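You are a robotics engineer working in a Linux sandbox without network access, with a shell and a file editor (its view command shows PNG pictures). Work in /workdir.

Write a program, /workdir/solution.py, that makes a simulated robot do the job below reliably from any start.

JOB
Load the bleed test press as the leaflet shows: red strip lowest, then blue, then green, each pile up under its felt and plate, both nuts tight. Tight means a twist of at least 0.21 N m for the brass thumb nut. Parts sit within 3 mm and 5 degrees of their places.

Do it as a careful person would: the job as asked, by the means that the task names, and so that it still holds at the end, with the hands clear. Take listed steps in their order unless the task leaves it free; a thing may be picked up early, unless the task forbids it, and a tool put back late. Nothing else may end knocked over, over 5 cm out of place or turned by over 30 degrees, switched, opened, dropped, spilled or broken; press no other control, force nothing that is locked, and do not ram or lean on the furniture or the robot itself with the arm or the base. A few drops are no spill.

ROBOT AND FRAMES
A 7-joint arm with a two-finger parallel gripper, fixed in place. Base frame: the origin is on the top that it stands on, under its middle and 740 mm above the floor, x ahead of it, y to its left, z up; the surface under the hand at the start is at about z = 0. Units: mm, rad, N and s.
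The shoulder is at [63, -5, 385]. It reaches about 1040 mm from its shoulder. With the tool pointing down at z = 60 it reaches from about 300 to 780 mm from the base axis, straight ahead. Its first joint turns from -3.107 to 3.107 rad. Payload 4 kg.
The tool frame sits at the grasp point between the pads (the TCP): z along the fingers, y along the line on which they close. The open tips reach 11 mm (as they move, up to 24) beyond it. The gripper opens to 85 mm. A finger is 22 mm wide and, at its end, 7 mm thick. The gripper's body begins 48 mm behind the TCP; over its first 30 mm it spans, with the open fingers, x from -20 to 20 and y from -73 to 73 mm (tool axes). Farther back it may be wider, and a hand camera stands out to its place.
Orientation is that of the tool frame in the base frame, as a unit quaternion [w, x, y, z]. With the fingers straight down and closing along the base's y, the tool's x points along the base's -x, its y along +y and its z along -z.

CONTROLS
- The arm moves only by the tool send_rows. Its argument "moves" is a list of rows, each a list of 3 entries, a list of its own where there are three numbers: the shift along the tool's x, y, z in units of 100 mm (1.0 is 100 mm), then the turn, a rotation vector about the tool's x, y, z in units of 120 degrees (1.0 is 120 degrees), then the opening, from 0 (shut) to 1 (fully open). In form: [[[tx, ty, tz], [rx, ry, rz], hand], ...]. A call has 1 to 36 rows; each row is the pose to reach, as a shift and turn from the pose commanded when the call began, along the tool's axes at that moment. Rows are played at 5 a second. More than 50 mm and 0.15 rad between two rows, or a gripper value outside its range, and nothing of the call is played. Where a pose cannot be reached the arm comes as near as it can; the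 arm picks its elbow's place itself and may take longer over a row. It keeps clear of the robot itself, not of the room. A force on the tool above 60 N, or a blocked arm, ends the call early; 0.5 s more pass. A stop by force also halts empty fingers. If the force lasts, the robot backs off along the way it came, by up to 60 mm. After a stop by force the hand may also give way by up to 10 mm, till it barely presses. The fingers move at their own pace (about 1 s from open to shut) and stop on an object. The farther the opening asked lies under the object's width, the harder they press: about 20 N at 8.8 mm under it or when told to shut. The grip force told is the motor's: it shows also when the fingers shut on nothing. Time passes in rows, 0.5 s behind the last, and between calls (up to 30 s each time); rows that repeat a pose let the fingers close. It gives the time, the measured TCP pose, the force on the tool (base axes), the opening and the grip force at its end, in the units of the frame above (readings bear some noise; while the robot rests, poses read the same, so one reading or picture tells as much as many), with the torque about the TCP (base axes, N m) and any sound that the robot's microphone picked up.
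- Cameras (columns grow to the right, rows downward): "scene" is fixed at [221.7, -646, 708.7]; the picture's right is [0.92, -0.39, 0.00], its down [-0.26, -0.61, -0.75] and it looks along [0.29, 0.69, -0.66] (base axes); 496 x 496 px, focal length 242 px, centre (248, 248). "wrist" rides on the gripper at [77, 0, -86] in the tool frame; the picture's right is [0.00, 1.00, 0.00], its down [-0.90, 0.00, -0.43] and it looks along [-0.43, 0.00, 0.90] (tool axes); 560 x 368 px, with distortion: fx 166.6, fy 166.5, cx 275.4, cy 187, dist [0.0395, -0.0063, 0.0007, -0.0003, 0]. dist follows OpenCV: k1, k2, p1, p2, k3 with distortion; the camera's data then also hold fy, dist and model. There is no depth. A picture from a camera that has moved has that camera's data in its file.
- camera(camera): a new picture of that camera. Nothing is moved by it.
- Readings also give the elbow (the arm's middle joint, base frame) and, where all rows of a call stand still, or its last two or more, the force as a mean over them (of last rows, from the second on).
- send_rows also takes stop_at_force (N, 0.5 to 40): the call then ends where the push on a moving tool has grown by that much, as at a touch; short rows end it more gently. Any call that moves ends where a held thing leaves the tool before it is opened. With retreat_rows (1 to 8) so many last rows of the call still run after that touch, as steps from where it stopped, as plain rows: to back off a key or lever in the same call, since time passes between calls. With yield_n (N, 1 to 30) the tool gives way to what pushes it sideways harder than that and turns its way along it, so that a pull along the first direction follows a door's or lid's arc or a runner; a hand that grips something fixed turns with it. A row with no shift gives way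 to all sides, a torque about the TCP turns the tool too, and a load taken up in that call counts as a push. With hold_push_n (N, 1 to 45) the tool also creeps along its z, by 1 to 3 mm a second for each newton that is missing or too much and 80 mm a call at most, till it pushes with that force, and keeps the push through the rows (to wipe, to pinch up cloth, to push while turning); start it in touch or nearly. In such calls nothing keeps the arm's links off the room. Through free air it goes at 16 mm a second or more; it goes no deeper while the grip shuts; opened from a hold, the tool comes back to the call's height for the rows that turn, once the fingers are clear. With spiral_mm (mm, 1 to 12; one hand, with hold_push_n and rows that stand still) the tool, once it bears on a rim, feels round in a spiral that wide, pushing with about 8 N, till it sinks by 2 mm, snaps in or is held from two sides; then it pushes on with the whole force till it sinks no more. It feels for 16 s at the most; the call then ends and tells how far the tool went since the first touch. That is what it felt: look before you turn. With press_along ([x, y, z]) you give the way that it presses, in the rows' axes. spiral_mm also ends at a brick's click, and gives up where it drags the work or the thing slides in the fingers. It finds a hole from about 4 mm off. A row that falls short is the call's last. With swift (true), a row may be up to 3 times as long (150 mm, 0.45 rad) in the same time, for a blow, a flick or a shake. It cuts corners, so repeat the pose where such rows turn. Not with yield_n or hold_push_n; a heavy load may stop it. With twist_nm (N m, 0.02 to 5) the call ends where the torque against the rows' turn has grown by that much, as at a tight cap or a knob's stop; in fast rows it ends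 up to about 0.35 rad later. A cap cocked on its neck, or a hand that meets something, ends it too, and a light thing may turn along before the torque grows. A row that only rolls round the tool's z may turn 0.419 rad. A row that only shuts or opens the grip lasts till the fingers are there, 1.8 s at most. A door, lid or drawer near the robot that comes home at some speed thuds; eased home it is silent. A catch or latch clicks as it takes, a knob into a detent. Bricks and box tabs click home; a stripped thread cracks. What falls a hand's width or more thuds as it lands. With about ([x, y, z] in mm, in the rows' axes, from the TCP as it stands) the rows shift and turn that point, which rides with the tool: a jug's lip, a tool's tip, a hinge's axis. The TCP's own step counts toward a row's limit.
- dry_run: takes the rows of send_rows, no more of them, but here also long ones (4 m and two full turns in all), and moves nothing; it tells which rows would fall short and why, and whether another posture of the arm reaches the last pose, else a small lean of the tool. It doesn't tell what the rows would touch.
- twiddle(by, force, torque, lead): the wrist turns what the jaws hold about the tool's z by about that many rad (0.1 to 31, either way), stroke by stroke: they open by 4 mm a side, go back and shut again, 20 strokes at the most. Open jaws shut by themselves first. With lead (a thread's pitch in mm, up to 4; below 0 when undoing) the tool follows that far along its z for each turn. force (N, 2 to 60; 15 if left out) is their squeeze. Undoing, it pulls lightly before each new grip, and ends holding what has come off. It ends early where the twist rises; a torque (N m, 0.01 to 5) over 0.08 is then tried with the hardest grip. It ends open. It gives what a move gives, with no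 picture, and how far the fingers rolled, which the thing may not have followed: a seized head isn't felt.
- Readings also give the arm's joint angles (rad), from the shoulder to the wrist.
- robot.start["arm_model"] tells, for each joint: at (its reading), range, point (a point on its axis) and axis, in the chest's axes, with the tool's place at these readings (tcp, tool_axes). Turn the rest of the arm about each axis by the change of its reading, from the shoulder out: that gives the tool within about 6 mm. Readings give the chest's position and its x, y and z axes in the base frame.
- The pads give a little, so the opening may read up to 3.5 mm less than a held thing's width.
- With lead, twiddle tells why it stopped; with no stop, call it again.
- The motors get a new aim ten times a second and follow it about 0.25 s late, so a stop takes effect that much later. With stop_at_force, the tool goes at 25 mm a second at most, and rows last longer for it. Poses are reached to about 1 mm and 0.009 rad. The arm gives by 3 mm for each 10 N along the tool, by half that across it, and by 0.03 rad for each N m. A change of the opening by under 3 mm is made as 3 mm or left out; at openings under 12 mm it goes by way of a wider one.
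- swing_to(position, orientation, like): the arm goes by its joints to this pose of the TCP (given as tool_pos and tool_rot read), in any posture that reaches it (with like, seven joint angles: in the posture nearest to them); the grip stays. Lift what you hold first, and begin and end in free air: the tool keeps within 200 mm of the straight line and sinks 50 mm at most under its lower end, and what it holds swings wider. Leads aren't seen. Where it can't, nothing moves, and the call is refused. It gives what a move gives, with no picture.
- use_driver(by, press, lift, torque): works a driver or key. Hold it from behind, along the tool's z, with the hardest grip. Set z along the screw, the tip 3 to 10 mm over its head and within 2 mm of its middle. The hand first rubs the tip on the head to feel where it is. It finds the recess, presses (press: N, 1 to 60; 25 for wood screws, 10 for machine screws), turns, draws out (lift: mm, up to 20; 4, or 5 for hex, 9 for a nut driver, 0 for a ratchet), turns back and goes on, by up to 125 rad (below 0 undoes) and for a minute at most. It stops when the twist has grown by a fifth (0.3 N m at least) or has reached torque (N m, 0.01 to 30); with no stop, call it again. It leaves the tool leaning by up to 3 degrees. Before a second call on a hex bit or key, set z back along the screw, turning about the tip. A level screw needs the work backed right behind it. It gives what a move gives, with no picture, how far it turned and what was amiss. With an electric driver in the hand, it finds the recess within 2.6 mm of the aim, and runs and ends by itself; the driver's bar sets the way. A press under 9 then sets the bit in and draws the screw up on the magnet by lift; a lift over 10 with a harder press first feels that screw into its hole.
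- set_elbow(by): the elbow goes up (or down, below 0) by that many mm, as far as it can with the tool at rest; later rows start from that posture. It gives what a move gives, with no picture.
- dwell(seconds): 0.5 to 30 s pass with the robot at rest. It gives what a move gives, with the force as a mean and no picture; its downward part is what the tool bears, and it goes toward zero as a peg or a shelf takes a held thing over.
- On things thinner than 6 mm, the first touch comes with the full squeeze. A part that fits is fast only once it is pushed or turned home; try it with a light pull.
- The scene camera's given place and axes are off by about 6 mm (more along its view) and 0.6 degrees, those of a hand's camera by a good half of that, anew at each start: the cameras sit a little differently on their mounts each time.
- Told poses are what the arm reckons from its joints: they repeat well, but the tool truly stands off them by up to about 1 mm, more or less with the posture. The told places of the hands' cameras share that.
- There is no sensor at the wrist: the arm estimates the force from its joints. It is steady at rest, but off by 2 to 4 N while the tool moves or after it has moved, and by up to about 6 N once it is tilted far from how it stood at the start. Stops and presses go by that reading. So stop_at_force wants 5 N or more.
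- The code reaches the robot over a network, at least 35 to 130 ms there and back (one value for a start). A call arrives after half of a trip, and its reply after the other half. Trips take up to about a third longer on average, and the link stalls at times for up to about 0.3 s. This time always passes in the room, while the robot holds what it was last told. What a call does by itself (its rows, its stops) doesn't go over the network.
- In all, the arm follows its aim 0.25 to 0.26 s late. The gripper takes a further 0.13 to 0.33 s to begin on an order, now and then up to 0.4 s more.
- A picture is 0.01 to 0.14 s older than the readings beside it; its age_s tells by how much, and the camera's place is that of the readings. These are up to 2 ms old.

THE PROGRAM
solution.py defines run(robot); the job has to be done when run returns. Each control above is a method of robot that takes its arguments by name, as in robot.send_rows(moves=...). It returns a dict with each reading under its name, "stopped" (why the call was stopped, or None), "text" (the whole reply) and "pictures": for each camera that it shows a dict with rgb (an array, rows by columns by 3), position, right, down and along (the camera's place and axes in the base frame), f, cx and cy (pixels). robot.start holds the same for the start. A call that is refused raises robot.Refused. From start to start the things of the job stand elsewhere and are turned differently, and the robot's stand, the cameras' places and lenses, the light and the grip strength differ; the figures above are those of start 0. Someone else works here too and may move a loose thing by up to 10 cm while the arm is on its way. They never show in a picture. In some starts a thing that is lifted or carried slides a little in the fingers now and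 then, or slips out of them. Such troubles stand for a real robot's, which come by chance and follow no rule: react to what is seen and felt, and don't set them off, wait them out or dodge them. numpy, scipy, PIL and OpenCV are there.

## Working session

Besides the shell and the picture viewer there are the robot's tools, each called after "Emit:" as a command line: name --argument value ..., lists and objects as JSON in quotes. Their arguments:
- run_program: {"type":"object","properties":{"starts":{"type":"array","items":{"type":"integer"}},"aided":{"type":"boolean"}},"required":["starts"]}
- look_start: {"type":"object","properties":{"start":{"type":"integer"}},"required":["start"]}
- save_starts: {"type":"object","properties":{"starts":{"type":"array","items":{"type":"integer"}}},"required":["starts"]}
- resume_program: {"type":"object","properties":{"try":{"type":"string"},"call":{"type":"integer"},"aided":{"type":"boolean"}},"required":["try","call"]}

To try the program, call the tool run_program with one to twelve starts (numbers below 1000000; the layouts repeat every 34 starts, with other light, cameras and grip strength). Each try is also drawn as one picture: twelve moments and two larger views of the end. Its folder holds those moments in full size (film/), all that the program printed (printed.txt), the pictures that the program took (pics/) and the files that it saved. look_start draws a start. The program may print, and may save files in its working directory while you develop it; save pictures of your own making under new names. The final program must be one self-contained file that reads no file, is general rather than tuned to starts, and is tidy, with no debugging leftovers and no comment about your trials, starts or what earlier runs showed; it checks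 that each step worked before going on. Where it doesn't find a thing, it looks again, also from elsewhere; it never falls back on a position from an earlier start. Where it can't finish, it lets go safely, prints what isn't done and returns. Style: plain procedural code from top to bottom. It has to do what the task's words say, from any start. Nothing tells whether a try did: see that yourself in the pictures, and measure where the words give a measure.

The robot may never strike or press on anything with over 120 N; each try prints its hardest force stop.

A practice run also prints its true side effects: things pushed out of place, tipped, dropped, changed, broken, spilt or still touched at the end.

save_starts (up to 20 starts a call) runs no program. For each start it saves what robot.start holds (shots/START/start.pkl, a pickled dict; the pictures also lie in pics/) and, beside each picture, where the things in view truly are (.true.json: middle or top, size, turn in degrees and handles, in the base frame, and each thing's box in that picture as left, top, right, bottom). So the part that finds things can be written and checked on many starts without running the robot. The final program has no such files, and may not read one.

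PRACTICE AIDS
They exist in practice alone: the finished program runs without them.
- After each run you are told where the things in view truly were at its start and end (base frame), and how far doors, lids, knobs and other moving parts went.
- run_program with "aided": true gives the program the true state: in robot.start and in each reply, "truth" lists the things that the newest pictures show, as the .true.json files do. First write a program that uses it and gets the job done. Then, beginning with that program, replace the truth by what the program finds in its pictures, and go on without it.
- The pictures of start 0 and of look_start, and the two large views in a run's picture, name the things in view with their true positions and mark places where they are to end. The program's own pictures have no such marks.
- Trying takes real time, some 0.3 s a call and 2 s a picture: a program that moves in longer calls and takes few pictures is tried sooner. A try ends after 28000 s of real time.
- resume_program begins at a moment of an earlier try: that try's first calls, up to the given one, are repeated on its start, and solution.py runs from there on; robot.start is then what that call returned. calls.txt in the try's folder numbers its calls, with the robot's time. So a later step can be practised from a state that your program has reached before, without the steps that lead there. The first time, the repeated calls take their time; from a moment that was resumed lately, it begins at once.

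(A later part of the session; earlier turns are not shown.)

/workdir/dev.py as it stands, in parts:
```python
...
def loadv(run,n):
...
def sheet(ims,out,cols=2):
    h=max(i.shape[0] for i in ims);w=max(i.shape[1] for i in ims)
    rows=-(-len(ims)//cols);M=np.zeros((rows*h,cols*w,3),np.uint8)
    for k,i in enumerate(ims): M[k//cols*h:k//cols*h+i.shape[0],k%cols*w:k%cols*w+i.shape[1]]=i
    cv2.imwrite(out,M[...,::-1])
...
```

```bash
cd /workdir && sed -n 250,570p src/f_steps.py; cat src/z_debug.py; cat x7.py; cat dev.py
```

```text
    return take(part, part.pose @ plan.facing, plan)


def take(part, pose, plan):
    """From just over a part at a pose, shut the fingers on it and lift it; tell whether that worked."""
    spec, path = KINDS[part.kind], pick_path(pose, plan.grasp, plan.sidestep)
    settle(path[2], 0.6)
    # The tips move forward as the jaws shut, so the open ones first feel whether there is room for that.
    growth = shift(z=tip_reach(spec.width) - tip_reach(job.opening) + 0.8)
    if not feel_to(path[3] @ growth, 2, 7):
        path[3] = path[3] @ shift(z=min((inv(path[3] @ growth) @ job.tool)[2, 3], 0))
    settle(path[3], 0.8)
    part.grasp = centred(inv(pose) @ job.tool)
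    if tip_height(part.kind, part.grasp) < spec.size[2] + 16 * (part.kind == "bar") - 1.8:
        set_jaws(spec.width - 10 if spec.width > 20 else 0)
        if holding(part):
            job.homes.setdefault(job.stacked, part.pose)
            job.held = part
            return (move(*path[2::-1], step=20) or move(path[0])) and holding(part)
        set_jaws(spec.width + 16)
    part.misses += 1
    move(*path[2::-1])
    return False


def measure_hold(view, part):
    """Note the grasp that the picture shows: a part may have stayed, sunk or tipped in the fingers, but not risen."""
    kind, pose, firm = part.kind, job.tool @ inv(part.grasp), (0.6, 0.4, 2, 1, 1.5, 0.4)
    stayed = fit([view], kind, pose, firm)
    sunk = fit([view], kind, best_outline([view], kind, shift(z=-2) @ pose, (0, 0, 3, 1, 1.5, 0)), firm)
    tipped = fit([view], kind, best_outline([view], kind, shift(z=-2) @ pose, (5, 0, 4, 3, 6, 0)), (3, 0.4, 3, 3, 4, 0.4))
    best = 0.35
    for seen, doubt in ((stayed, 0), (sunk, 0), (tipped, 0.18)):
        if seen.share - doubt > best and seen.pose[2, 3] < pose[2, 3] + 2.5:
            best, part.grasp = seen.share - doubt, centred(inv(seen.pose) @ job.tool)


def set_down(part, plan):
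    """Lay the held part down as planned, or else on the table under the hand."""
    path, job.held = plan.path, None
    if plan.cost == np.inf or not travel(path[0], plan.joints, load_balls(part.kind, part.grasp)):
        path = pick_path(shift(*part.pose[:2, 3]) @ turn(z=yaw_of(part.pose)), part.grasp, 0)
    if holding(part) and feel_to(path[1], 5, 8) and move(path[2]):
        feel_to(shift(z=0.5) @ path[3], 2, 6)
    holding(part)
    set_jaws(KINDS[part.kind].width + 12)
    move(*[pose for pose in path[2::-1] if pose[2, 3] > job.tool[2, 3] - 1] or [job.tool])


def let_go():
    """Lay a part that is still held back where it came from, and lift the hand."""
    part, job.held = job.held, None
    if part is not None and holding(part):
        rise(TRAVEL_Z + 10)
        set_down(part, plan_pick(Record(kind=part.kind, pose=job.homes[job.stacked]), part.grasp))
    rise()


def drag_free(part):
    """Press the shut fingers on a part that they can't get round, and draw it out into the open."""
    plan, part.misses = plan_drag(part), 0
    set_jaws(0)
    if plan.cost < np.inf and travel(plan.path[0], plan.joints) and feel_to(plan.path[1], 5, 8):
        move(shift(z=-14) @ plan.path[1], step=1.5, stop_at_force=5)
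        move(plan.way @ job.tool, step=2.5, hold_push_n=8)
        part.pose = plan.way @ part.pose


def tip_up(nut):
    """Carry a fallen nut to a free spot, and tip it towards upright by up to a quarter turn where the hand has room to lean."""
    axis = nut.pose[:3, 2]
    tilt = min(NUT_RESTS, key=lambda tilt: abs(np.radians(tilt) - np.arccos(axis[2])))
    lying = shift(*nut.pose[:3, 3] + NUT_RESTS[0] * axis) @ shift(z=-NUT_RESTS[tilt]) @ turn(z=np.arctan2(axis[1], axis[0]))
    set_jaws(KINDS["nut"].width + 16)
    for by, aslant in product((min(tilt, 90), 0), (0, 0.45, -0.45)):
        plan = plan_tip(lying @ turn(z=aslant), tilt, by, tilt < 180)
        if plan.cost < np.inf:
            if travel(plan.path[0], plan.joints) and move(*plan.path[1:3]) and take(nut, lying @ turn(z=aslant) @ plan.facing, plan):
                nut.grasp = shift(z=NUT_RESTS[tilt - by]) @ turn(y=np.radians(-by)) @ shift(z=-NUT_RESTS[tilt]) @ nut.grasp
                set_down(nut, plan_free_spot(nut, tilt - by))
            return


def turn_over(strip):
    """Take a strip that lies on its pile by one end, and stand it on the other so far over that it falls on its backing."""
    backing = Record(kind="backing", pose=strip.pose @ PILE_DOWN, misses=0)
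    set_jaws(KINDS["backing"].width + 16)
    plan = min((plan_pick(backing, grasp_on(backing, np.radians(lean), 28)) for lean in (38, 30, 22)), key=lambda plan: plan.cost)
    near = plan.cost < np.inf and travel(plan.path[0], plan.joints) and move(*plan.path[1:3])
    if near and take(backing, backing.pose @ plan.facing, plan):
        backing.grasp = TOPPLING @ backing.grasp
        set_down(backing, plan_free_spot(backing))
    elif backing.misses or not near:
        rise()
        drag_free(backing)
    strip.pose = backing.pose


# ---------------------------------------------------------------- putting in

def work_down(part, place, height, step, aside):
    """Lower a held part over its place to a height, trying a little to each side where it catches on the posts.

    Give the place over which it got there, or None.
    """
    for x, y in ((0, 0), (1, 0), (-1, 0), (0, 1), (0, -1)):
        tried = place @ shift(x * aside, y * aside)
        over = tried @ shift(z=height - place[2, 3]) @ part.grasp
        if x or y:
            move(shift(z=3) @ job.tool)
            settle(shift(z=job.tool[2, 3] - over[2, 3]) @ over, 0.2)
        if feel_to(over, step, 6):
            return tried
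        if not holding(part):
            break
    return None


def lower_onto_posts(part, place):
    """Thread a held part's holes over the posts and lower it to its place; tell whether it got there."""
    place = work_down(part, place, POST_TOP - 7, 1, 1.6)
    if place is not None and part.kind != "nut":
        place = work_down(part, place, SHANK_TOP - 2 if 0 < SHANK_TOP - place[2, 3] < 9 else place[2, 3] + 7, 3, 1.0)
    if place is None:
        return False
    move(shift(z=-2 if part.kind == "nut" else 0.5) @ place @ part.grasp, step=1.1, stop_at_force=6.5)
    return (job.tool @ inv(part.grasp))[2, 3] < place[2, 3] + (5.5 if part.kind == "nut" else 8)


def lower_between_posts(part, place):
    """Lower a held strip or felt till it, or the finger tips, are just over its bed; tell whether it got there."""
    lowest = shift(z=0.8 - min(tip_height(part.kind, part.grasp), 0)) @ place @ part.grasp
    if not feel_to(shift(z=7) @ lowest, 5, 8):
        return False
    settle(shift(z=7) @ lowest)
    move(lowest, step=1, stop_at_force=7)
    return True


def put_in(part, seat):
    """Bring the held part to its seat in the press and let go; tell whether that worked."""
    kind = part.kind
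    for _ in range(5):
        plan, planned = plan_place(kind, seat, part.grasp), part.grasp
        if plan.cost == np.inf or not travel(plan.path[0], plan.joints, load_balls(kind, planned)) or not holding(part):
            return False
        view = look()
        measure_hold(view, part)
        shown = follow_press(view, [part_block(kind, job.tool @ inv(part.grasp), 3)])
        top = see_top([view], 4.5 if shown else 3)
        if not (part.checked or top.straight or shown and not top.strayed):
            part.checked = True
            return False
        if abs(six_of(inv(planned) @ part.grasp)[4]) > np.radians(4):
            continue
        place = job.press @ plan.seat
        above, over = (shift(z=z - place[2, 3]) @ place @ part.grasp for z in (TRAVEL_Z, POST_TOP + 8))
        if not (move(above) and move(over, step=10)):
            return False
        settle(over, 0.2)
        there = holding(part) and (lower_onto_posts(part, place) if KINDS[kind].holes else lower_between_posts(part, place))
        if not holding(part):
            return False
        if there:
            job.held = None
            set_jaws(KINDS[kind].width + 12)
        move(shift(z=above[2, 3] - job.tool[2, 3]) @ job.tool, step=30 if there else 8)
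        if there:
            return True
    return False


def lies_right(part, seat):
    """Look whether a strip or felt has come to lie on its seat; the posts see to that for the other parts."""
    if KINDS[part.kind].holes:
        return True
    seen = see_part([look()], part.kind, job.press @ seat, (3, 3, 0, 0, 0, 3))
    return seen.merit > 0.35 and at_seat(part.kind, seen.pose, seat)


def choose(kind, seat):
    """Of the parts of a kind, the one that is easiest to take."""
    parts = [part for part in job.parts if part.kind == kind]
    if not parts:
        return Record(kind=kind, pose=search_widely(kind))
    part = min(parts, key=lambda part: plan_move(part, seat).cost) if parts[1:] else parts[0]
    job.parts = [other for other in job.parts if other is not part]
    return part


def hides_top(part):
    """Whether a stray part lies on a strip or felt in the press; it has to be laid aside before that can be checked."""
    return apart(part.pose, job.press) < 90 and part.pose[2, 3] > 15 and not KINDS[STACK[job.stacked - 1]].holes


def bring(part, seat):
    """Get a part to its seat in the press, finding it again whenever it has been moved or has slipped away."""
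    part.checked, part.sought, part.misses = False, False, 0
    for _ in range(15):
        if part.kind == "nut" and part.pose[2, 2] < 0.9:
            tip_up(part)
        elif part.pose[2, 2] < 0:
            turn_over(part)
        elif hides_top(part):
            pick_up(part, seat)
        elif pick_up(part, seat) and put_in(part, seat) and lies_right(part, seat):
            return
        let_go()
        views = survey_press()
        find_again(part, views)
        if at_seat(part.kind, part.pose, seat):
            return
        top = see_top(views, 2.4)
        if top.strayed and not hides_top(part):
            job.stacked, job.level = job.stacked - 1, job.level - KINDS[top.kind].size[2]
            stack(top)
    raise RuntimeError(f"a {part.kind} could not be put in")


def stack(part):
    bring(part, shift(z=job.level))
    job.stacked, job.level = job.stacked + 1, job.level + KINDS[part.kind].size[2]


# ---------------------------------------------------------------- the nuts

def nut_hold(x):
    """The tool's pose around the nut on a post, in the press's frame. A stroke from there keeps the fingers clear of the bar's rib."""
    side = facing_like("press", job.press, upright((job.press @ shift(x))[:3, 3], 0))
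    return shift(x, 0, job.level + 6.5 + tip_reach(28)) @ inv(job.press) @ side @ turn(z=STROKE / 2) @ DOWN


def roll(angle, lead=0.0, wait=0):
    """Roll the tool about its own axis, following a thread's lead, after so many rows at rest."""
    angles = np.r_[np.zeros(wait), np.linspace(0, angle, int(abs(angle) / 0.3) + 2)[1:]]
    play([np.array([0, 0, lead * angle / (2 * np.pi), 0, 0, angle]) for angle in angles])


def grip_nut(x):
    """Shut the fingers on the nut on a post. Unless they are around it already, look first where the press stands."""
    hold = job.nutted[x]
    for attempt in range(4):
        if attempt:
            survey_press()
        if distance(job.tool, job.press @ hold) > 3:
            rise()
            set_jaws(38)
            seen = travel(job.press @ shift(z=40) @ hold) and (follow_press(look()) or attempt > 0)
            if not (seen and feel_to(job.press @ hold, 4, 8)):
                continue
        settle(job.press @ hold, 0.8)
        set_jaws(0)
        if abs(job.opening - KINDS["nut"].width) < 4 and distance(job.tool, job.press @ hold) < 3:
            return
        set_jaws(38)
    raise RuntimeError("a nut could not be gripped on its post")


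def run_down(x):
    """Turn a nut down its post, stroke by stroke, till it is close over the bar."""
    for _ in range(int(THREAD / PITCH * 2 * np.pi / STROKE)):
        grip_nut(x)
        roll(STROKE, PITCH)
        job.jaws = 38
        roll(-STROKE, wait=2)


def tighten(x, twist):
    """Give a nut a few strokes with a hard grip; tell whether it has come to stand a twist."""
    for _ in range(3):
        grip_nut(x)
        reply = job.robot.twiddle(by=1.0, force=20, torque=twist, lead=PITCH)
        note(reply)
        job.jaws = 38
        move(job.press @ job.nutted[x])
        if "torque asked" in (reply["stopped"] or ""):
            return True
    return False


def fasten_nuts():
    """Put both nuts on, run them down and tighten them by turns, so that the bar stays level."""
    posts = (POST_X, -POST_X)
    for x in posts:
        seat = shift(x, 0, job.level + THREAD)
        bring(choose("nut", seat), seat)
        job.nutted[x] = nut_hold(x)
    for x in posts:
        run_down(x)
    for twist, rounds in TWISTS:
        tight = any(all([tighten(x, twist) for x in posts]) for _ in range(rounds))
    if not tight:
        raise RuntimeError("the nuts did not come tight")


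# ---------------------------------------------------------------- the job

def run(robot):
    job.robot, job.arm = robot, read_arm_model(robot.start)
    note(robot.start)
    job.eye = inv(job.tool) @ seat_of(robot.start["pictures"]["wrist"])
    job.press = job.leaflet = job.held = None
    job.parts, job.beds, job.homes, job.nutted = [], [], {}, {}
    job.stacked, job.level = 0, KINDS["press"].size[2]
    try:
        take_stock(find_press() + look_about())
        for kind in STACK:
            stack(choose(kind, shift(z=job.level)))
        fasten_nuts()
        print("The press is loaded and both nuts are tight.")
    except (RuntimeError, robot.Refused) as trouble:
        let_go()
        print(f"Not done: {', '.join(STACK[job.stacked:] + ['tightening the nuts'])}. Reason: {trouble}.")
    rise(220)
# ======================= DEBUG (development builds only)
import pickle, time, inspect, traceback
np.set_printoptions(precision=1, suppress=True, linewidth=200)
DBG = Record(views=[], t=0, truth=[], reply=None, events=[], log=open('log.txt', 'w'), rng=None)
NM = {'red carpet strip': 'red strip', 'blue carpet strip': 'blue strip', 'green carpet strip': 'green strip', 'white felt pad': 'felt', 'clear press plate': 'plate', 'blue pressure bar': 'bar', 'brass thumb nut': 'nut', 'bleed test press': 'press'}
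def fp(p): return '(%.1f %.1f %.1f y%.1f t%.1f)' % (*p[:3, 3], np.degrees(yaw_of(p)), np.degrees(np.arccos(min(1, abs(p[2, 2])))) if p is job.tool else np.degrees(np.arccos(np.clip(p[2, 2], -1, 1))))
def near(kind, pose):
    if kind not in KINDS: return ''
    c = (pose @ shift(z=KINDS[kind].size[2] / 2))[:3, 3]
    T = [t for t in DBG.truth if NM.get(t['name']) == kind]
    if not T: return ''
    t = min(T, key=lambda t: np.linalg.norm(t['centre'] - c))
    d = pose[:3, :3].T @ (c - t['centre'])
    return 'err[%.1f %.1f z%.1f y%.1f] tilt %s' % (d[0], d[1], c[2] - t['centre'][2] + {'bar': 8, 'press': 46}.get(kind, 0), 0 if kind == 'nut' else np.degrees(wrap(yaw_of(pose) - np.radians(t['yaw']), np.pi)), t['tilt'])
def say(*a): print('%6.1f' % DBG.t, *a, flush=True, file=DBG.log)
def by(n=2): return inspect.stack()[n].function
_note = note
def note(reply):
    DBG.t = reply['t']; DBG.reply = reply; r = _note(reply)
    if reply['stopped'] and 'torque asked' not in reply['stopped'] or 'out of reach' in reply['text']: say('  STOP', str(reply['stopped'])[:60], fp(job.tool), 'F', reply['ft_force'], 'T', reply['ft_torque'][2], 'op', reply['opening'], 'REACH' * ('out of reach' in reply['text']), [f.function for f in inspect.stack()[3:5]])
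    if 'fingers rolled' in reply['text']: say('  TW', reply['text'].split('fingers rolled')[-1][:22].replace('\n', ' '), 'ASKED' * ('torque asked' in (reply['stopped'] or '')), 'th %.0f' % np.degrees(wrap(yaw_of(job.press) - yaw_of(job.tool), np.pi)))
    for k in reply:
        if 'sound' in k or 'heard' in k: say('  SOUND', reply[k])
    return r
def look(camera='wrist'):
    r = job.robot.camera(camera=camera); pic = r['pictures'][camera]; DBG.truth = r.get('truth', [])
    rec = dict(pic=pic, opening=job.opening if camera == 'wrist' else None, tool=job.tool, truth=DBG.truth, t=DBG.t, by=[f.function for f in inspect.stack()[1:7]], job={k: v for k, v in vars(job).items() if k != 'robot'})
    rec['pic'] = dict(pic, rgb=cv2.imencode('.png', pic['rgb'])[1])
    pickle.dump(rec, open('v%03d.pkl' % len(DBG.views), 'wb')); DBG.views.append(1)
    v = as_view(pic, camera == 'wrist'); v.n = len(DBG.views) - 1
    return v
_fit = fit
def fit(views, kind, pose, *a, **k):
    r = _fit(views, kind, pose, *a, **k)
    who = [f.function for f in inspect.stack()[1:4] if f.function not in ('see_part', 'see_press', '<listcomp>')][0]
    if who not in ('search_near', 'see_stray', '<genexpr>') or r.merit > 0.5: say('  fit', who, kind, 'v', getattr(views[-1], 'n', '?'), fp(r.pose), 's%.2f m%.2f' % (r.share, r.merit), near(kind, r.pose))
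    return r
def wrapf(name, report):
    f = globals()[name]
    def g(*a, **k):
        r = f(*a, **k); report(r, *a, **k); return r
    globals()[name] = g
wrapf('spot', lambda r, views, kind, centre, span, *a: span > 200 and say('  spot', kind, ' '.join('%.2f(%d,%d)' % (s, *p[:2, 3]) for s, p in r)))
wrapf('plan_move', lambda r, part, seat: say('PLAN', part.kind, 'NONE' if r.cost == np.inf else 'cost %.0f lean %.0f along %.0f side %d' % (r.cost, np.degrees(np.arcsin(-r.grasp[0, 2])), (r.grasp @ shift(z=22))[0, 3], r.sidestep), fp(part.pose)))
wrapf('travel', lambda r, pose, joints=None, *a: (not r or joints is not None and np.abs(joints - job.joints).max() > 0.15) and say('  TRAVEL', r, fp(pose), 'want', joints, 'got', job.joints))
wrapf('measure_hold', lambda r, view, part: say('  hold', fp(job.tool @ inv(part.grasp)), near(part.kind, job.tool @ inv(part.grasp)), 'tip %.1f op %.1f' % (tip_height(part.kind, part.grasp), job.opening)))
wrapf('find_leaflet', lambda r, views: say('  leaflet', fp(r @ shift(y=96)), [(t['centre'], t['yaw']) for t in DBG.truth if t['name'] == 'leaflet'], 'eye', job.eye[:3, 3]))
wrapf('tighten', lambda r, x, tw: say('NUT', x, tw, r, 'q', job.joints, nut_truth(x) if DBG.truth else ''))
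wrapf('work_down', lambda r, part, place, h, *a: (r is None or apart(r, place) > 0.1) and say('WORK', h, None if r is None else (inv(place) @ r)[:2, 3]))
wrapf('pick_up', lambda r, part, seat: say('PICK', part.kind, r, 'op', job.opening, 'grip', DBG.reply['grip_force'], 'tip %.1f' % tip_height(part.kind, part.grasp) if r else ''))
wrapf('lower_onto_posts', lambda r, part, place: say('LOWERED', part.kind, r, '%.1f' % ((job.tool @ inv(part.grasp))[2, 3] - place[2, 3])))
wrapf('put_in', lambda r, part, seat: say('PUT', part.kind, r))
wrapf('lies_right', lambda r, part, seat: r or say('ASKEW', part.kind))
wrapf('find_again', lambda r, part, views: (say('FOUND', part.kind, fp(part.pose), near(part.kind, part.pose)), DBG.events.append('%s@%d' % (part.kind, DBG.t))))
wrapf('survey_press', lambda r: say('SURVEY', fp(job.press), near('press', job.press)))
wrapf('see_top', lambda r, views, w: r.strayed and say('TOP ASKEW', fp(r.pose)))
def nut_truth(x):
    look(); p = (job.press @ shift(x))[:2, 3]
    return [(t['centre'][2], t['yaw']) for t in DBG.truth if 'nut' in t['name'] and np.linalg.norm(t['centre'][:2] - p) < 9], [t['yaw'] for t in DBG.truth if t['name'] == 'bleed test press']
def nut_report(r, views, point):
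    if r is None: return say('NUTSEARCH none')
    T = sorted([t for t in DBG.truth if 'nut' in t['name']], key=lambda t: np.linalg.norm(t['centre'] - r[:3, 3]))
    say('NUTSEARCH', (r @ shift(z=8))[:3, 3], 'tilt %.0f az %.0f' % (np.degrees(np.arccos(r[2, 2])), np.degrees(np.arctan2(r[1, 2], r[0, 2]))), 'TRUE', [(t['centre'], t['tilt']) for t in T[:1]], 'v', len(DBG.views) - 1)
wrapf('search_nut', nut_report)
wrapf('plan_drag', lambda r, part: say('DRAGPLAN', part.kind, 'cost %.0f' % r.cost, r.way[:2, 3], fp(r.path[1])))
wrapf('drag_free', lambda r, part: say('DRAGGED', fp(job.tool), DBG.reply['ft_force']))
wrapf('take', lambda r, part, pose, plan: by(3) in ('tip_up', 'turn_over') and say('TAKE', r, 'op', job.opening, 'lean %.0f' % np.degrees(np.arcsin(-plan.grasp[0, 2])), 'off', (inv(plan.grasp) @ part.grasp)[:3, 3]))
wrapf('set_down', lambda r, part, plan: say('SETDOWN', part.kind, 'cost %.0f' % plan.cost, fp(part.pose), 'planned', fp(plan.path[3] @ inv(part.grasp))))
_run = run
def run(robot):
    DBG.rng = np.random.default_rng(int(abs(robot.start['tool_pos'][0] * 10 + robot.start['pictures']['wrist']['rgb'].sum())))
    try:
        _run(robot)
    except Exception: print(traceback.format_exc()[-700:])
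    print('t=%d' % DBG.t, *DBG.events)

# ---- experiment: glare
_spot = spot
def spot(views, kind, *a):
    r = _spot(views, kind, *a)
    if kind == 'press' and not job.parts: return [(1.0, shift(428, 249))]
    return r
_fit2 = fit
def fit(views, kind, *a, **k):
    r = _fit2(views, kind, *a, **k)
    if kind == 'press' and not job.parts: r.share = 1.0
    return r
import sys,time,os,glob,pickle
os.environ['OMP_NUM_THREADS']='1'
exec(''.join(open(f).read() for f in sorted(glob.glob('/workdir/src/[a-y]_*.py'))))
from kin0 import truth
np.set_printoptions(precision=2,suppress=True,linewidth=200)
NM={'red carpet strip':'red strip','blue carpet strip':'blue strip','green carpet strip':'green strip','white felt pad':'felt','clear press plate':'plate','blue pressure bar':'bar','brass thumb nut':'nut','bleed test press':'press'}
PT=lambda t:shift(*t['centre'][:2],t['foot_top_z'][0])@turn(z=np.radians(t['yaw']))
def rundir(run): return glob.glob(f'/workdir/runs/{run:03d}_*' if isinstance(run,int) else f'/workdir/runs/{run[0]:03d}_start{run[1]}')[0]
def loadv(run,n):
    r=pickle.load(open(rundir(run)+f'/v{n:03d}.pkl','rb'))
    if r['pic']['rgb'].ndim<3: r['pic']['rgb']=cv2.imdecode(r['pic']['rgb'],-1)
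    for k,v in r['job'].items(): setattr(job,k,v)
    job.tool=r['tool']
    if r['opening'] is not None: job.opening=r['opening']
    if np.linalg.norm(job.eye[:3,3])<40: job.eye=EYES.get(rundir(run),shift(76.8,0,-85.8)@turn(y=np.radians(-25.48))@turn(z=np.pi/2))
    v=as_view(r['pic'],r['opening'] is not None); v.raw=r['pic']['rgb'][...,:3]; v.truth=r['truth']; v.by=r['by']; v.t=r['t']; v.n=n
    return v
def crop(v,kind,pose,S=6,marks=True,pad=14,extra=None):
    L,W,H=KINDS[kind].size
    box=np.array([(x*L/2,y*W/2,z) for x in(-1,1) for y in (-1,1) for z in (0,H)])
    px=project(v,carry(pose,box)); lo=np.maximum(px.min(0)-pad,0).astype(int); hi=np.minimum(px.max(0)+pad,v.raw.shape[1::-1]).astype(int)
    im=cv2.resize(np.ascontiguousarray(v.raw[lo[1]:hi[1],lo[0]:hi[0]]),None,fx=S,fy=S,interpolation=cv2.INTER_CUBIC)
    if marks:
        pts=edges_in(v,kind,pose,()).points if extra is None else extra
        for p in project(v,carry(pose,pts)):
            cv2.circle(im,tuple(((p-lo+0.5)*S).astype(int)),1,(255,255,0),-1)
    cv2.putText(im,str(v.n),(2,12),0,0.45,(255,255,255),1)
    return im
def sheet(ims,out,cols=2):
    h=max(i.shape[0] for i in ims);w=max(i.shape[1] for i in ims)
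    rows=-(-len(ims)//cols);M=np.zeros((rows*h,cols*w,3),np.uint8)
    for k,i in enumerate(ims): M[k//cols*h:k//cols*h+i.shape[0],k%cols*w:k%cols*w+i.shape[1]]=i
    cv2.imwrite(out,M[...,::-1])
def tpose(v,kind,near=None):
    T=[t for t in v.truth if NM.get(t['name'])==kind]
    if near is not None: T.sort(key=lambda t:np.linalg.norm(np.array(t['centre'])-near[:3]))
    t=T[0]; return shift(*t['centre'][:2],t['centre'][2]-KINDS[kind].size[2]/2-{'bar':8,'press':46}.get(kind,0))@turn(z=np.radians(t['yaw']))
EYES=pickle.load(open('/workdir/eyes.pkl','rb')) if os.path.exists('/workdir/eyes.pkl') else {}
```

```bash
cd /workdir && cat sv.py; cat > t52.py <<'EOF'
from dev import *
ims=[]
for n in (0,2,4,8,9,10):
    v=loadv((45,135),n); ims.append(np.ascontiguousarray(v.raw))
sheet(ims,'pics/a.png',2)
EOF
python3 t52.py; ls runs/045_start135 | head -50
```

```text
# sv.py run start n n n : sheet of views
from dev import *
run=(int(sys.argv[1]),int(sys.argv[2]))
ims=[]
for n in map(int,sys.argv[3:]):
    v=loadv(run,n); im=np.ascontiguousarray(v.raw); cv2.putText(im,f'{n} {v.t} {v.by[0]}',(2,12),0,0.45,(255,255,0),1); ims.append(im)
sheet(ims,'pics/a.png',3 if len(ims)>4 else 2)
calls.txt
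film
film.png
log.txt
pics
printed.txt
solution.py
v000.pkl
v001.pkl
v002.pkl
v003.pkl
v004.pkl
v005.pkl
v006.pkl
v007.pkl
v008.pkl
v009.pkl
v010.pkl
v011.pkl
v012.pkl
v013.pkl
v014.pkl
v015.pkl
v016.pkl
v017.pkl
v018.pkl
v019.pkl
v020.pkl
v021.pkl
v022.pkl
v023.pkl
v024.pkl
v025.pkl
v026.pkl
```

View /workdir/pics/a.png

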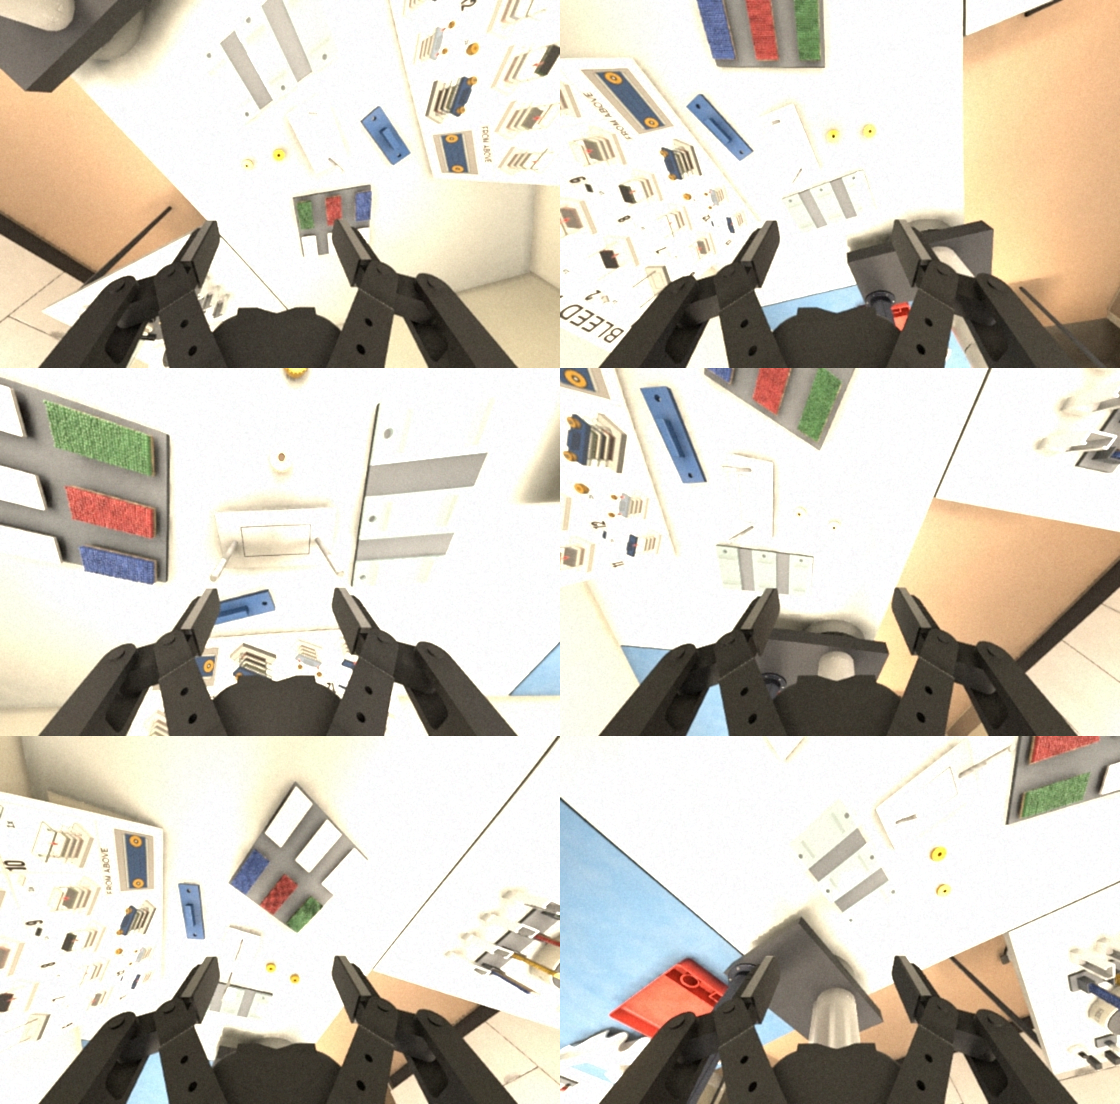

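```bash
cd /workdir && cat x5.py; python3 drops.py 38 | cut -c1-220 | head -120
```

```text
# ---- experiment: injected drops
P_DROP, KINDS_DROP = 0.42, ('nut', 'red strip', 'blue strip', 'green strip', 'felt', 'plate', 'bar')
_put_in = put_in
def put_in(part, seat):
    if part.kind in KINDS_DROP and not getattr(part, 'dropped', False) and DBG.rng.random() < P_DROP:
        part.dropped = True
        plan = plan_place(part.kind, seat, part.grasp); load = load_balls(part.kind, part.grasp)
        phase, u = DBG.rng.choice(['swing', 'cross', 'cross', 'cross', 'down']), DBG.rng.random()
        if phase == 'swing':
            q = job.joints + u * (plan.joints - job.joints); p = forward(q[None])[0][0]
            p[2, 3] = max(p[2, 3], plan.path[0][2, 3]); travel(p, q, load)
        else:
            travel(plan.path[0], plan.joints, load)
            if phase == 'cross': move(shift(*u * (plan.path[1][:3, 3] - plan.path[0][:3, 3])) @ plan.path[0])
            else:
                move(plan.path[1]); move(shift(z=-u * (18 if KINDS[part.kind].holes else 110 - job.level)) @ plan.path[1])
        if holding(part):
            jaws = job.jaws; set_jaws(KINDS[part.kind].width + 10); rise(); set_jaws(jaws); say('DROP', part.kind, phase, 'u %.2f' % u, fp(part.pose))
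            DBG.events.append('[%s %s %.2f]' % (part.kind, phase, u))
        return False
    return _put_in(part, seat)
124 t228 blue strip cross u 0.82  z38t0/0 OK
124 t369 plate swing u 0.85  z0t0/0 drag z0t0/0 OK
124 t638 plate down u 0.99  z73t0/0 OK
124 t733 nut cross u 0.22  z16t180/180 z14t90/90 z0t0/0 OK
125 t107 red strip cross u 0.74  z17t0/0 OK
125 t209 felt swing u 0.37  z29t0/0 nopick z29t0/0 nopick z29t0/0 nopick z29t0/0 drag z14t43/41 drag .. z9t24/23
126 t145 felt cross u 0.15  z0t0/0 OK
126 t253 plate cross u 0.45  z10t20/20 drag z0t0/0 OK
126 t475 felt swing u 0.46  z0t0/180 drag WRONG OK
126 t674 plate cross u 0.23  z0t0/0 drag z0t0/0 OK
126 t958 real plate z17t0/0 nopick z17t0/0 nopick z17t0/0 nopick z17t0/0 nopick z17t0/0 nopick .. z17t0/0
127 t104 red strip down u 0.15  z18t0/0 OK
127 t277 felt cross u 0.52  z10t31/29 drag z10t24/27 drag z0t0/0 OK
127 t602 green strip cross u 0.33  z0t0/0 drag z0t0/0 OK
127 t793 felt cross u 0.23  z0t0/0 drag z0t0/0 OK
127 t988 plate cross u 0.61  z0t0/180 OK
128 t129 red strip swing u 0.87  z0t0/0 OK
128 t245 felt cross u 0.10  z0t0/0 OK
128 t447 felt cross u 0.38  z0t0/0 drag z0t0/0 OK
128 t709 felt cross u 0.08  z0t0/0 OK
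128 t892 nut swing u 0.11  z0t0/0 OK
129 t385 felt cross u 0.71  z12t38/147 drag z0t0/180 OK
129 t572 plate cross u 0.57  z11t28/21 TOP z69t0/180 TOP z69t0/180 TOP z69t0/180 TOP z69t0/180 TOP .. TOP
130 t235 blue strip cross u 0.47  z3t19/0 drag z0t0/0 OK
130 t510 green strip cross u 0.04  z0t0/0 OK
130 t660 plate cross u 0.17  z0t0/0 drag z0t0/0 nopick z0t0/0 OK
130 t956 real bar z0t0/0 OK
131 t179 plate cross u 0.89  z0t0/180 TOP z17t0/0 OK
131 t402 real plate z0t0/180 OK
131 t514 felt cross u 0.51  z0t0/0 drag z0t0/0 OK
131 t814 plate swing u 0.82  z0t0/0 drag z0t0/0 OK
131 t1064 nut cross u 0.16  z16t180/180 z14t90/90 z16t180/180 z14t90/90 z0t0/0 OK
132 t101 red strip swing u 0.68  z9t12/12 OK
132 t259 plate down u 0.73  z33t0/0 OK
132 t366 felt down u 0.22  z49t0/0
132 t431 plate cross u 0.31  z11t10/10 drag z18t6/3 OK
132 t738 bar down u 0.48  z78t0/0 OK
132 t861 real nut z0t0/0 OK
133 t108 red strip cross u 0.71  z18t0/0 OK
133 t250 plate cross u 0.92  z11t23/157 drag WRONG OK
133 t720 nut cross u 0.33  z16t180/180 z14t90/90 z14t90/90 WRONG nopick z0t0/0 OK
134 t106 red strip cross u 0.45  z2t20/0 drag z0t0/0 OK
134 t420 felt cross u 0.06  z0t0/0 OK
134 t725 nut cross u 0.27  z0t0/0 OK
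134 t842 nut cross u 0.15  z16t180/180 z14t90/90 z0t0/0 OK
```

```bash
cd /workdir && awk '$1>900' runs/038_start126/log.txt | cut -c1-200 | head -60; echo ------; awk '$1>195' runs/038_start125/log.txt | cut -c1-200 | grep -v "PLAN felt" | head -70
```

```text
 906.6 PUT felt True
 906.6   fit lies_right felt v 104 (445.3 162.4 69.0 y45.0 t0.0) s0.92 m0.92 err[-0.2 0.7 z1.0 y-0.0] tilt 0
 908.5 PLAN plate cost 14 lean 16 along -1 side 0 (233.5 40.5 17.0 y40.0 t0.0)
 911.2   fit locate plate v 105 (232.7 41.0 17.0 y41.0 t0.0) s0.82 m0.82 err[0.5 -0.4 z-0.5 y-0.0] tilt 0
 911.2 PLAN plate cost 14 lean 16 along -1 side 0 (232.7 41.0 17.0 y41.0 t0.0)
 914.2   fit locate plate v 106 (232.5 41.6 17.0 y40.6 t0.0) s0.86 m0.00 err[0.8 0.1 z-0.5 y-0.4] tilt 0
 915.8 PICK plate False op 72.1 grip 0.1 
 940.9   fit survey_press press v 110 (445.5 162.3 0.0 y44.9 t0.0) s1.00 m1.00 err[-0.2 -0.9 z0.0 y-0.1] tilt 0
 940.9 SURVEY (445.5 162.3 0.0 y44.9 t0.0) err[-0.2 -0.9 z0.0 y-0.1] tilt 0
 940.9   TRAVEL False (232.7 41.0 175.0 y-112.7 t180.0) want None got [ 0.4  0.6  0.   1.9 -0.   0.6 -2.2]
 940.9   TRAVEL False (275.2 65.2 175.0 y-109.2 t180.0) want None got [ 0.4  0.6  0.   1.9 -0.   0.6 -2.2]
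 943.0   TRAVEL False (232.7 41.0 175.0 y-29.6 t180.0) want None got [ 0.3  0.4  0.   2.4  0.   0.4 -2.2]
 943.0   TRAVEL False (275.2 65.2 175.0 y-26.1 t180.0) want None got [ 0.3  0.4  0.   2.4  0.   0.4 -2.2]
 948.1   TRAVEL False (232.7 41.0 175.0 y56.3 t180.0) want None got [ 0.3  0.4 -0.   2.4  0.   0.4 -0.8]
 948.1   TRAVEL False (275.2 65.2 175.0 y59.8 t180.0) want None got [ 0.3  0.4 -0.   2.4  0.   0.4 -0.8]
 953.3   TRAVEL False (232.7 41.0 175.0 y139.4 t180.0) want None got [ 0.3  0.4 -0.   2.4  0.   0.4  0.7]
 953.3   TRAVEL False (275.2 65.2 175.0 y142.9 t180.0) want None got [ 0.3  0.4 -0.   2.4  0.   0.4  0.7]
 958.3   fit search_near plate v 114 (232.0 40.9 16.7 y40.6 t2.4) s0.90 m0.90 err[-0.0 0.1 z-0.8 y-0.4] tilt 0
 958.3   fit search_near plate v 114 (232.0 41.0 16.7 y40.6 t2.2) s0.90 m0.90 err[-0.0 0.1 z-0.8 y-0.4] tilt 0
 958.3   fit search_near plate v 114 (232.0 40.9 16.7 y40.6 t2.5) s0.90 m0.90 err[-0.0 0.1 z-0.8 y-0.4] tilt 0
 958.3   fit search_near plate v 114 (232.0 40.9 16.7 y40.6 t2.3) s0.90 m0.90 err[-0.0 0.1 z-0.8 y-0.4] tilt 0
 958.3   fit search_near plate v 114 (232.1 41.1 17.0 y40.6 t0.0) s0.94 m0.94 err[0.1 -0.0 z-0.5 y-0.4] tilt 0
 958.3 FOUND plate (232.1 41.1 17.0 y40.6 t0.0) err[0.1 -0.0 z-0.5 y-0.4] tilt 0
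 958.3   fit see_top felt v 110 (445.6 161.9 69.0 y44.7 t0.0) s0.77 m0.77 err[-0.4 0.2 z1.0 y-0.3] tilt 0
 964.0 PLAN plate cost 14 lean 16 along -1 side 0 (232.1 41.1 17.0 y40.6 t0.0)
 971.2   fit locate plate v 115 (232.5 41.0 17.0 y40.8 t0.0) s0.86 m0.86 err[0.4 -0.3 z-0.5 y-0.2] tilt 0
 971.2 PLAN plate cost 14 lean 16 along -1 side 0 (232.5 41.0 17.0 y40.8 t0.0)
 974.1   fit locate plate v 116 (232.5 41.7 17.0 y40.4 t0.0) s0.82 m0.00 err[0.8 0.2 z-0.5 y-0.6] tilt 0
 975.7 PICK plate False op 72.1 grip 0.1 
1000.5   fit survey_press press v 120 (445.2 162.4 0.0 y44.9 t0.0) s0.96 m0.96 err[-0.2 -0.6 z0.0 y-0.1] tilt 0
1000.5 SURVEY (445.2 162.4 0.0 y44.9 t0.0) err[-0.2 -0.6 z0.0 y-0.1] tilt 0
1000.5   TRAVEL False (232.5 41.0 175.0 y-112.7 t180.0) want None got [ 0.4  0.6  0.   1.9 -0.   0.6 -2.1]
1000.5   TRAVEL False (275.0 65.3 175.0 y-109.2 t180.0) want None got [ 0.4  0.6  0.   1.9 -0.   0.6 -2.1]
1002.6   TRAVEL False (232.5 41.0 175.0 y-29.6 t180.0) want None got [ 0.3  0.4 -0.   2.4  0.   0.4 -2.2]
1002.6   TRAVEL False (275.0 65.3 175.0 y-26.1 t180.0) want None got [ 0.3  0.4 -0.   2.4  0.   0.4 -2.2]
1007.8   TRAVEL False (232.5 41.0 175.0 y56.3 t180.0) want None got [ 0.3  0.4  0.   2.4  0.   0.4 -0.7]
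1007.8   TRAVEL False (275.0 65.3 175.0 y59.9 t180.0) want None got [ 0.3  0.4  0.   2.4  0.   0.4 -0.7]
1012.9   TRAVEL False (232.5 41.0 175.0 y139.4 t180.0) want None got [ 0.3  0.4 -0.   2.4  0.   0.4  0.7]
1012.9   TRAVEL False (275.0 65.3 175.0 y142.9 t180.0) want None got [ 0.3  0.4 -0.   2.4  0.   0.4  0.7]
1017.9   fit search_near plate v 124 (232.0 40.9 16.9 y40.7 t2.6) s0.91 m0.91 err[-0.1 0.1 z-0.6 y-0.3] tilt 0
1017.9   fit search_near plate v 124 (232.0 40.9 16.9 y40.7 t2.6) s0.91 m0.91 err[-0.1 0.1 z-0.6 y-0.3] tilt 0
1017.9   fit search_near plate v 124 (232.0 40.9 16.9 y40.7 t2.6) s0.91 m0.91 err[-0.1 0.1 z-0.6 y-0.3] tilt 0
1017.9   fit search_near plate v 124 (232.0 40.9 16.9 y40.7 t2.2) s0.91 m0.91 err[-0.1 0.1 z-0.6 y-0.3] tilt 0
1017.9   fit search_near plate v 124 (232.0 41.0 17.0 y40.7 t0.0) s0.94 m0.94 err[0.0 -0.0 z-0.5 y-0.3] tilt 0
1017.9 FOUND plate (232.0 41.0 17.0 y40.7 t0.0) err[0.0 -0.0 z-0.5 y-0.3] tilt 0
1017.9   fit see_top felt v 120 (445.3 161.9 69.0 y44.7 t0.0) s0.74 m0.74 err[-0.6 0.5 z1.0 y-0.3] tilt 0
1023.1 PLAN plate cost 14 lean 16 along -1 side 0 (232.0 41.0 17.0 y40.7 t0.0)
1030.1   fit locate plate v 125 (232.3 41.2 17.0 y40.6 t0.0) s0.88 m0.88 err[0.4 -0.1 z-0.5 y-0.4] tilt 0
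1030.1 PLAN plate cost 14 lean 16 along -1 side 0 (232.3 41.2 17.0 y40.6 t0.0)
1033.1   fit locate plate v 126 (232.6 41.4 17.0 y40.5 t0.0) s0.75 m0.00 err[0.7 -0.1 z-0.5 y-0.5] tilt 0
1034.7 PICK plate False op 72.1 grip 0.1 
1059.4   fit survey_press press v 130 (445.6 162.5 0.0 y44.9 t0.0) s1.00 m1.00 err[0.0 -0.7 z0.0 y-0.1] tilt 0
1059.4 SURVEY (445.6 162.5 0.0 y44.9 t0.0) err[0.0 -0.7 z0.0 y-0.1] tilt 0
1059.4   TRAVEL False (232.3 41.2 175.0 y-112.6 t180.0) want None got [ 0.4  0.6  0.   1.9 -0.   0.6 -2.2]
1059.4   TRAVEL False (275.0 65.5 175.0 y-109.1 t180.0) want None got [ 0.4  0.6  0.   1.9 -0.   0.6 -2.2]
1061.5   TRAVEL False (232.3 41.2 175.0 y-29.5 t180.0) want None got [ 0.3  0.4 -0.   2.4  0.   0.4 -2.2]
1061.5   TRAVEL False (275.0 65.5 175.0 y-26.0 t180.0) want None got [ 0.3  0.4 -0.   2.4  0.   0.4 -2.2]
1066.6   TRAVEL False (232.3 41.2 175.0 y56.4 t180.0) want None got [ 0.3  0.4 -0.   2.4  0.   0.4 -0.8]
1066.6   TRAVEL False (275.0 65.5 175.0 y59.9 t180.0) want None got [ 0.3  0.4 -0.   2.4  0.   0.4 -0.8]
1071.8   TRAVEL False (232.3 41.2 175.0 y139.5 t180.0) want None got [ 0.3  0.4 -0.   2.4  0.   0.4  0.7]
------
 203.3 PICK felt True op 40.0 grip 23.5 tip -4.1
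 206.8   SOUND thud
 209.5 DROP felt swing u 0.37 (632.3 118.2 132.4 y-1.3 t0.2)
 234.5   fit survey_press press v 26 (430.0 199.7 0.0 y-0.0 t0.0) s0.91 m0.91 err[0.0 -0.3 z0.0 y-0.0] tilt 0
 234.5 SURVEY (430.0 199.7 0.0 y-0.0 t0.0) err[0.0 -0.3 z0.0 y-0.0] tilt 0
 252.3   fit search_near felt v 30 (717.0 207.8 17.9 y-1.7 t1.1) s1.00 m1.00 err[0.0 -0.2 z0.9 y0.3] tilt 0
 252.3   fit search_near felt v 30 (631.5 118.1 28.7 y1.6 t1.2) s1.00 m1.00 err[0.5 0.1 z0.7 y-0.4] tilt 0
 252.3   fit search_near felt v 30 (717.0 207.8 17.9 y-1.7 t1.1) s1.00 m1.00 err[0.0 -0.2 z0.9 y0.3] tilt 0
 252.3   fit search_near felt v 30 (717.0 207.8 17.9 y-1.7 t1.1) s1.00 m1.00 err[0.0 -0.2 z0.9 y0.3] tilt 0
 252.3   fit search_near felt v 30 (631.5 118.1 28.7 y1.6 t1.0) s1.00 m1.00 err[0.5 0.1 z0.7 y-0.4] tilt 0
 252.3   fit search_near felt v 30 (717.0 207.9 17.9 y-1.8 t1.2) s1.00 m1.00 err[0.0 -0.2 z0.9 y0.2] tilt 0
 252.3   fit search_near felt v 30 (631.5 118.1 28.7 y1.6 t1.0) s1.00 m1.00 err[0.5 0.1 z0.7 y-0.4] tilt 0
 252.3   fit search_near felt v 30 (631.4 118.1 28.6 y1.6 t1.2) s1.00 m1.00 err[0.4 0.1 z0.6 y-0.4] tilt 0
 252.3   fit search_near felt v 30 (631.5 118.1 29.0 y1.6 t0.0) s1.00 m1.00 err[0.5 0.1 z1.0 y-0.4] tilt 0
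 252.3 FOUND felt (631.5 118.1 29.0 y1.6 t0.0) err[0.5 0.1 z1.0 y-0.4] tilt 0
 252.3   fit see_top red strip v 26 (430.5 199.9 18.0 y-0.3 t0.0) s0.81 m0.81 err[0.5 -0.1 z-0.5 y-0.3] tilt 0
 268.5   fit locate felt v 31 (631.7 118.2 29.0 y1.5 t0.0) s1.00 m1.00 err[0.7 0.2 z1.0 y-0.5] tilt 0
 271.6   fit locate felt v 32 (631.5 117.8 29.0 y1.5 t0.0) s1.00 m1.00 err[0.5 -0.2 z1.0 y-0.5] tilt 0
 280.0   STOP stopped in row 2: the held thing left the tool; the commande (633.0 118.4 54.8 y1.9 t0.4) F [0.9, -0.9, 1.8] T 0.02 op 27.9  ['take', 'g']
 283.2 PICK felt False op 56.1 grip 0.0 
 308.4   fit survey_press press v 36 (430.0 200.0 0.0 y-0.1 t0.0) s0.91 m0.91 err[-0.0 0.0 z0.0 y-0.1] tilt 0
 308.4 SURVEY (430.0 200.0 0.0 y-0.1 t0.0) err[-0.0 0.0 z0.0 y-0.1] tilt 0
 326.3   fit search_near felt v 40 (716.9 207.6 18.3 y-1.8 t1.1) s1.00 m1.00 err[-0.0 -0.5 z1.3 y0.2] tilt 0
 326.3   fit search_near felt v 40 (632.2 113.7 28.8 y1.0 t1.1) s1.00 m1.00 err[0.2 -0.3 z0.8 y-0.0] tilt 0
 326.3   fit search_near felt v 40 (716.9 207.6 18.3 y178.2 t1.1) s1.00 m1.00 err[0.0 0.4 z1.3 y0.2] tilt 0
 326.3   fit search_near felt v 40 (716.9 207.6 18.3 y-1.8 t1.1) s1.00 m1.00 err[-0.0 -0.5 z1.3 y0.2] tilt 0
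 326.3   fit search_near felt v 40 (632.2 113.7 28.8 y1.0 t1.0) s1.00 m1.00 err[0.1 -0.3 z0.8 y-0.0] tilt 0
 326.3   fit search_near felt v 40 (717.0 207.6 18.2 y-1.7 t1.4) s1.00 m1.00 err[-0.0 -0.4 z1.2 y0.3] tilt 0
 326.3   fit search_near felt v 40 (632.2 113.7 28.8 y1.0 t0.8) s1.00 m1.00 err[0.2 -0.3 z0.8 y-0.0] tilt 0
 326.3   fit search_near felt v 40 (632.1 113.7 28.8 y1.0 t1.3) s1.00 m1.00 err[0.1 -0.3 z0.8 y-0.0] tilt 0
 326.3   fit search_near felt v 40 (632.2 113.7 29.0 y1.0 t0.0) s1.00 m1.00 err[0.1 -0.3 z1.0 y-0.0] tilt 0
 326.3 FOUND felt (632.2 113.7 29.0 y1.0 t0.0) err[0.1 -0.3 z1.0 y-0.0] tilt 0
 326.3   fit see_top red strip v 36 (430.5 200.3 18.0 y-0.1 t0.0) s0.86 m0.86 err[0.5 0.3 z-0.5 y-0.1] tilt 0
 342.0   fit locate felt v 41 (632.2 113.8 29.0 y0.7 t0.0) s1.00 m1.00 err[0.2 -0.2 z1.0 y-0.3] tilt 0
 345.1   fit locate felt v 42 (632.3 113.7 29.0 y0.9 t0.0) s1.00 m1.00 err[0.3 -0.3 z1.0 y-0.1] tilt 0
 354.5 PICK felt False op 56.4 grip 0.0 
 379.7   fit survey_press press v 46 (430.3 199.8 0.0 y-0.1 t0.0) s0.91 m0.91 err[0.3 -0.2 z0.0 y-0.1] tilt 0
 379.7 SURVEY (430.3 199.8 0.0 y-0.1 t0.0) err[0.3 -0.2 z0.0 y-0.1] tilt 0
 397.5   fit search_near felt v 50 (717.1 207.9 17.5 y-1.8 t1.4) s1.00 m1.00 err[0.1 -0.2 z0.5 y0.2] tilt 0
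 397.5   fit search_near felt v 50 (631.5 111.3 28.6 y1.7 t1.1) s1.00 m1.00 err[-0.5 0.3 z0.6 y-0.3] tilt 0
 397.5   fit search_near felt v 50 (717.1 207.9 17.5 y178.2 t1.4) s1.00 m1.00 err[-0.1 0.2 z0.5 y0.2] tilt 0
 397.5   fit search_near felt v 50 (717.1 207.9 17.5 y-1.8 t1.4) s1.00 m1.00 err[0.1 -0.2 z0.5 y0.2] tilt 0
 397.5   fit search_near felt v 50 (631.5 111.3 28.6 y1.7 t1.1) s1.00 m1.00 err[-0.5 0.3 z0.6 y-0.3] tilt 0
 397.5   fit search_near felt v 50 (717.1 207.9 17.5 y-1.8 t1.6) s1.00 m1.00 err[0.1 -0.2 z0.5 y0.2] tilt 0
 397.5   fit search_near felt v 50 (631.5 111.3 28.6 y1.7 t1.0) s1.00 m1.00 err[-0.5 0.3 z0.6 y-0.3] tilt 0
 397.5   fit search_near felt v 50 (631.5 111.2 28.5 y1.7 t1.6) s1.00 m1.00 err[-0.5 0.3 z0.5 y-0.3] tilt 0
 397.5   fit search_near felt v 50 (631.5 111.3 29.0 y1.7 t0.0) s1.00 m1.00 err[-0.5 0.3 z1.0 y-0.3] tilt 0
 397.5 FOUND felt (631.5 111.3 29.0 y1.7 t0.0) err[-0.5 0.3 z1.0 y-0.3] tilt 0
 397.5   fit see_top red strip v 46 (430.7 199.9 18.0 y-0.4 t0.0) s0.81 m0.81 err[0.7 -0.1 z-0.5 y-0.4] tilt 0
 413.6   fit locate felt v 51 (631.6 111.2 29.0 y1.5 t0.0) s1.00 m1.00 err[-0.4 0.3 z1.0 y-0.5] tilt 0
 416.9   fit locate felt v 52 (632.4 111.5 29.0 y1.7 t0.0) s0.94 m0.94 err[0.4 0.5 z1.0 y-0.3] tilt 0
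 426.3 PICK felt False op 56.4 grip 0.1 
 451.3   fit survey_press press v 56 (429.8 199.8 0.0 y-0.1 t0.0) s0.91 m0.91 err[-0.2 -0.2 z0.0 y-0.1] tilt 0
 451.3 SURVEY (429.8 199.8 0.0 y-0.1 t0.0) err[-0.2 -0.2 z0.0 y-0.1] tilt 0
 469.1   fit search_near felt v 60 (717.1 208.6 17.2 y-1.7 t1.4) s1.00 m1.00 err[0.1 0.6 z0.2 y0.3] tilt 0
 469.1   fit search_near felt v 60 (631.2 108.2 28.4 y0.9 t1.0) s1.00 m1.00 err[0.2 0.2 z0.4 y-0.1] tilt 0
 469.1   fit search_near felt v 60 (717.1 208.6 17.2 y-1.7 t1.5) s1.00 m1.00 err[0.1 0.6 z0.2 y0.3] tilt 0
 469.1   fit search_near felt v 60 (631.2 108.2 28.4 y0.9 t1.1) s1.00 m1.00 err[0.2 0.2 z0.4 y-0.1] tilt 0
 469.1   fit search_near felt v 60 (717.1 208.6 17.2 y-1.7 t1.5) s1.00 m1.00 err[0.1 0.6 z0.2 y0.3] tilt 0
 469.1   fit search_near felt v 60 (631.2 108.2 28.4 y0.9 t1.2) s1.00 m1.00 err[0.2 0.2 z0.4 y-0.1] tilt 0
 469.1   fit search_near felt v 60 (717.2 208.6 17.2 y-1.7 t1.4) s1.00 m1.00 err[0.1 0.6 z0.2 y0.3] tilt 0
 469.1   fit search_near felt v 60 (631.2 108.2 28.4 y0.9 t2.0) s1.00 m1.00 err[0.2 0.2 z0.4 y-0.1] tilt 0
 469.1   fit search_near felt v 60 (631.2 108.2 29.0 y0.9 t0.0) s1.00 m1.00 err[0.2 0.2 z1.0 y-0.1] tilt 0
 469.1 FOUND felt (631.2 108.2 29.0 y0.9 t0.0) err[0.2 0.2 z1.0 y-0.1] tilt 0
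 469.1   fit see_top red strip v 56 (430.2 199.9 18.0 y-0.2 t0.0) s0.76 m0.76 err[0.2 -0.1 z-0.5 y-0.2] tilt 0
 501.6 DRAGGED (614.4 39.8 23.8 y-0.2 t0.4) [0.9, 5.9, 7.2]
 501.6 PICK felt False op 0.0 grip 20.4 
 528.2   fit survey_press press v 64 (430.0 199.9 0.0 y-0.1 t0.0) s0.92 m0.92 err[0.0 -0.1 z0.0 y-0.1] tilt 0
 528.2 SURVEY (430.0 199.9 0.0 y-0.1 t0.0) err[0.0 -0.1 z0.0 y-0.1] tilt 0
 545.9   fit search_near felt v 68 (629.1 97.3 13.9 y0.2 t42.6) s1.00 m1.00 err[0.1 0.3 z0.4 y0.2] tilt 41
```

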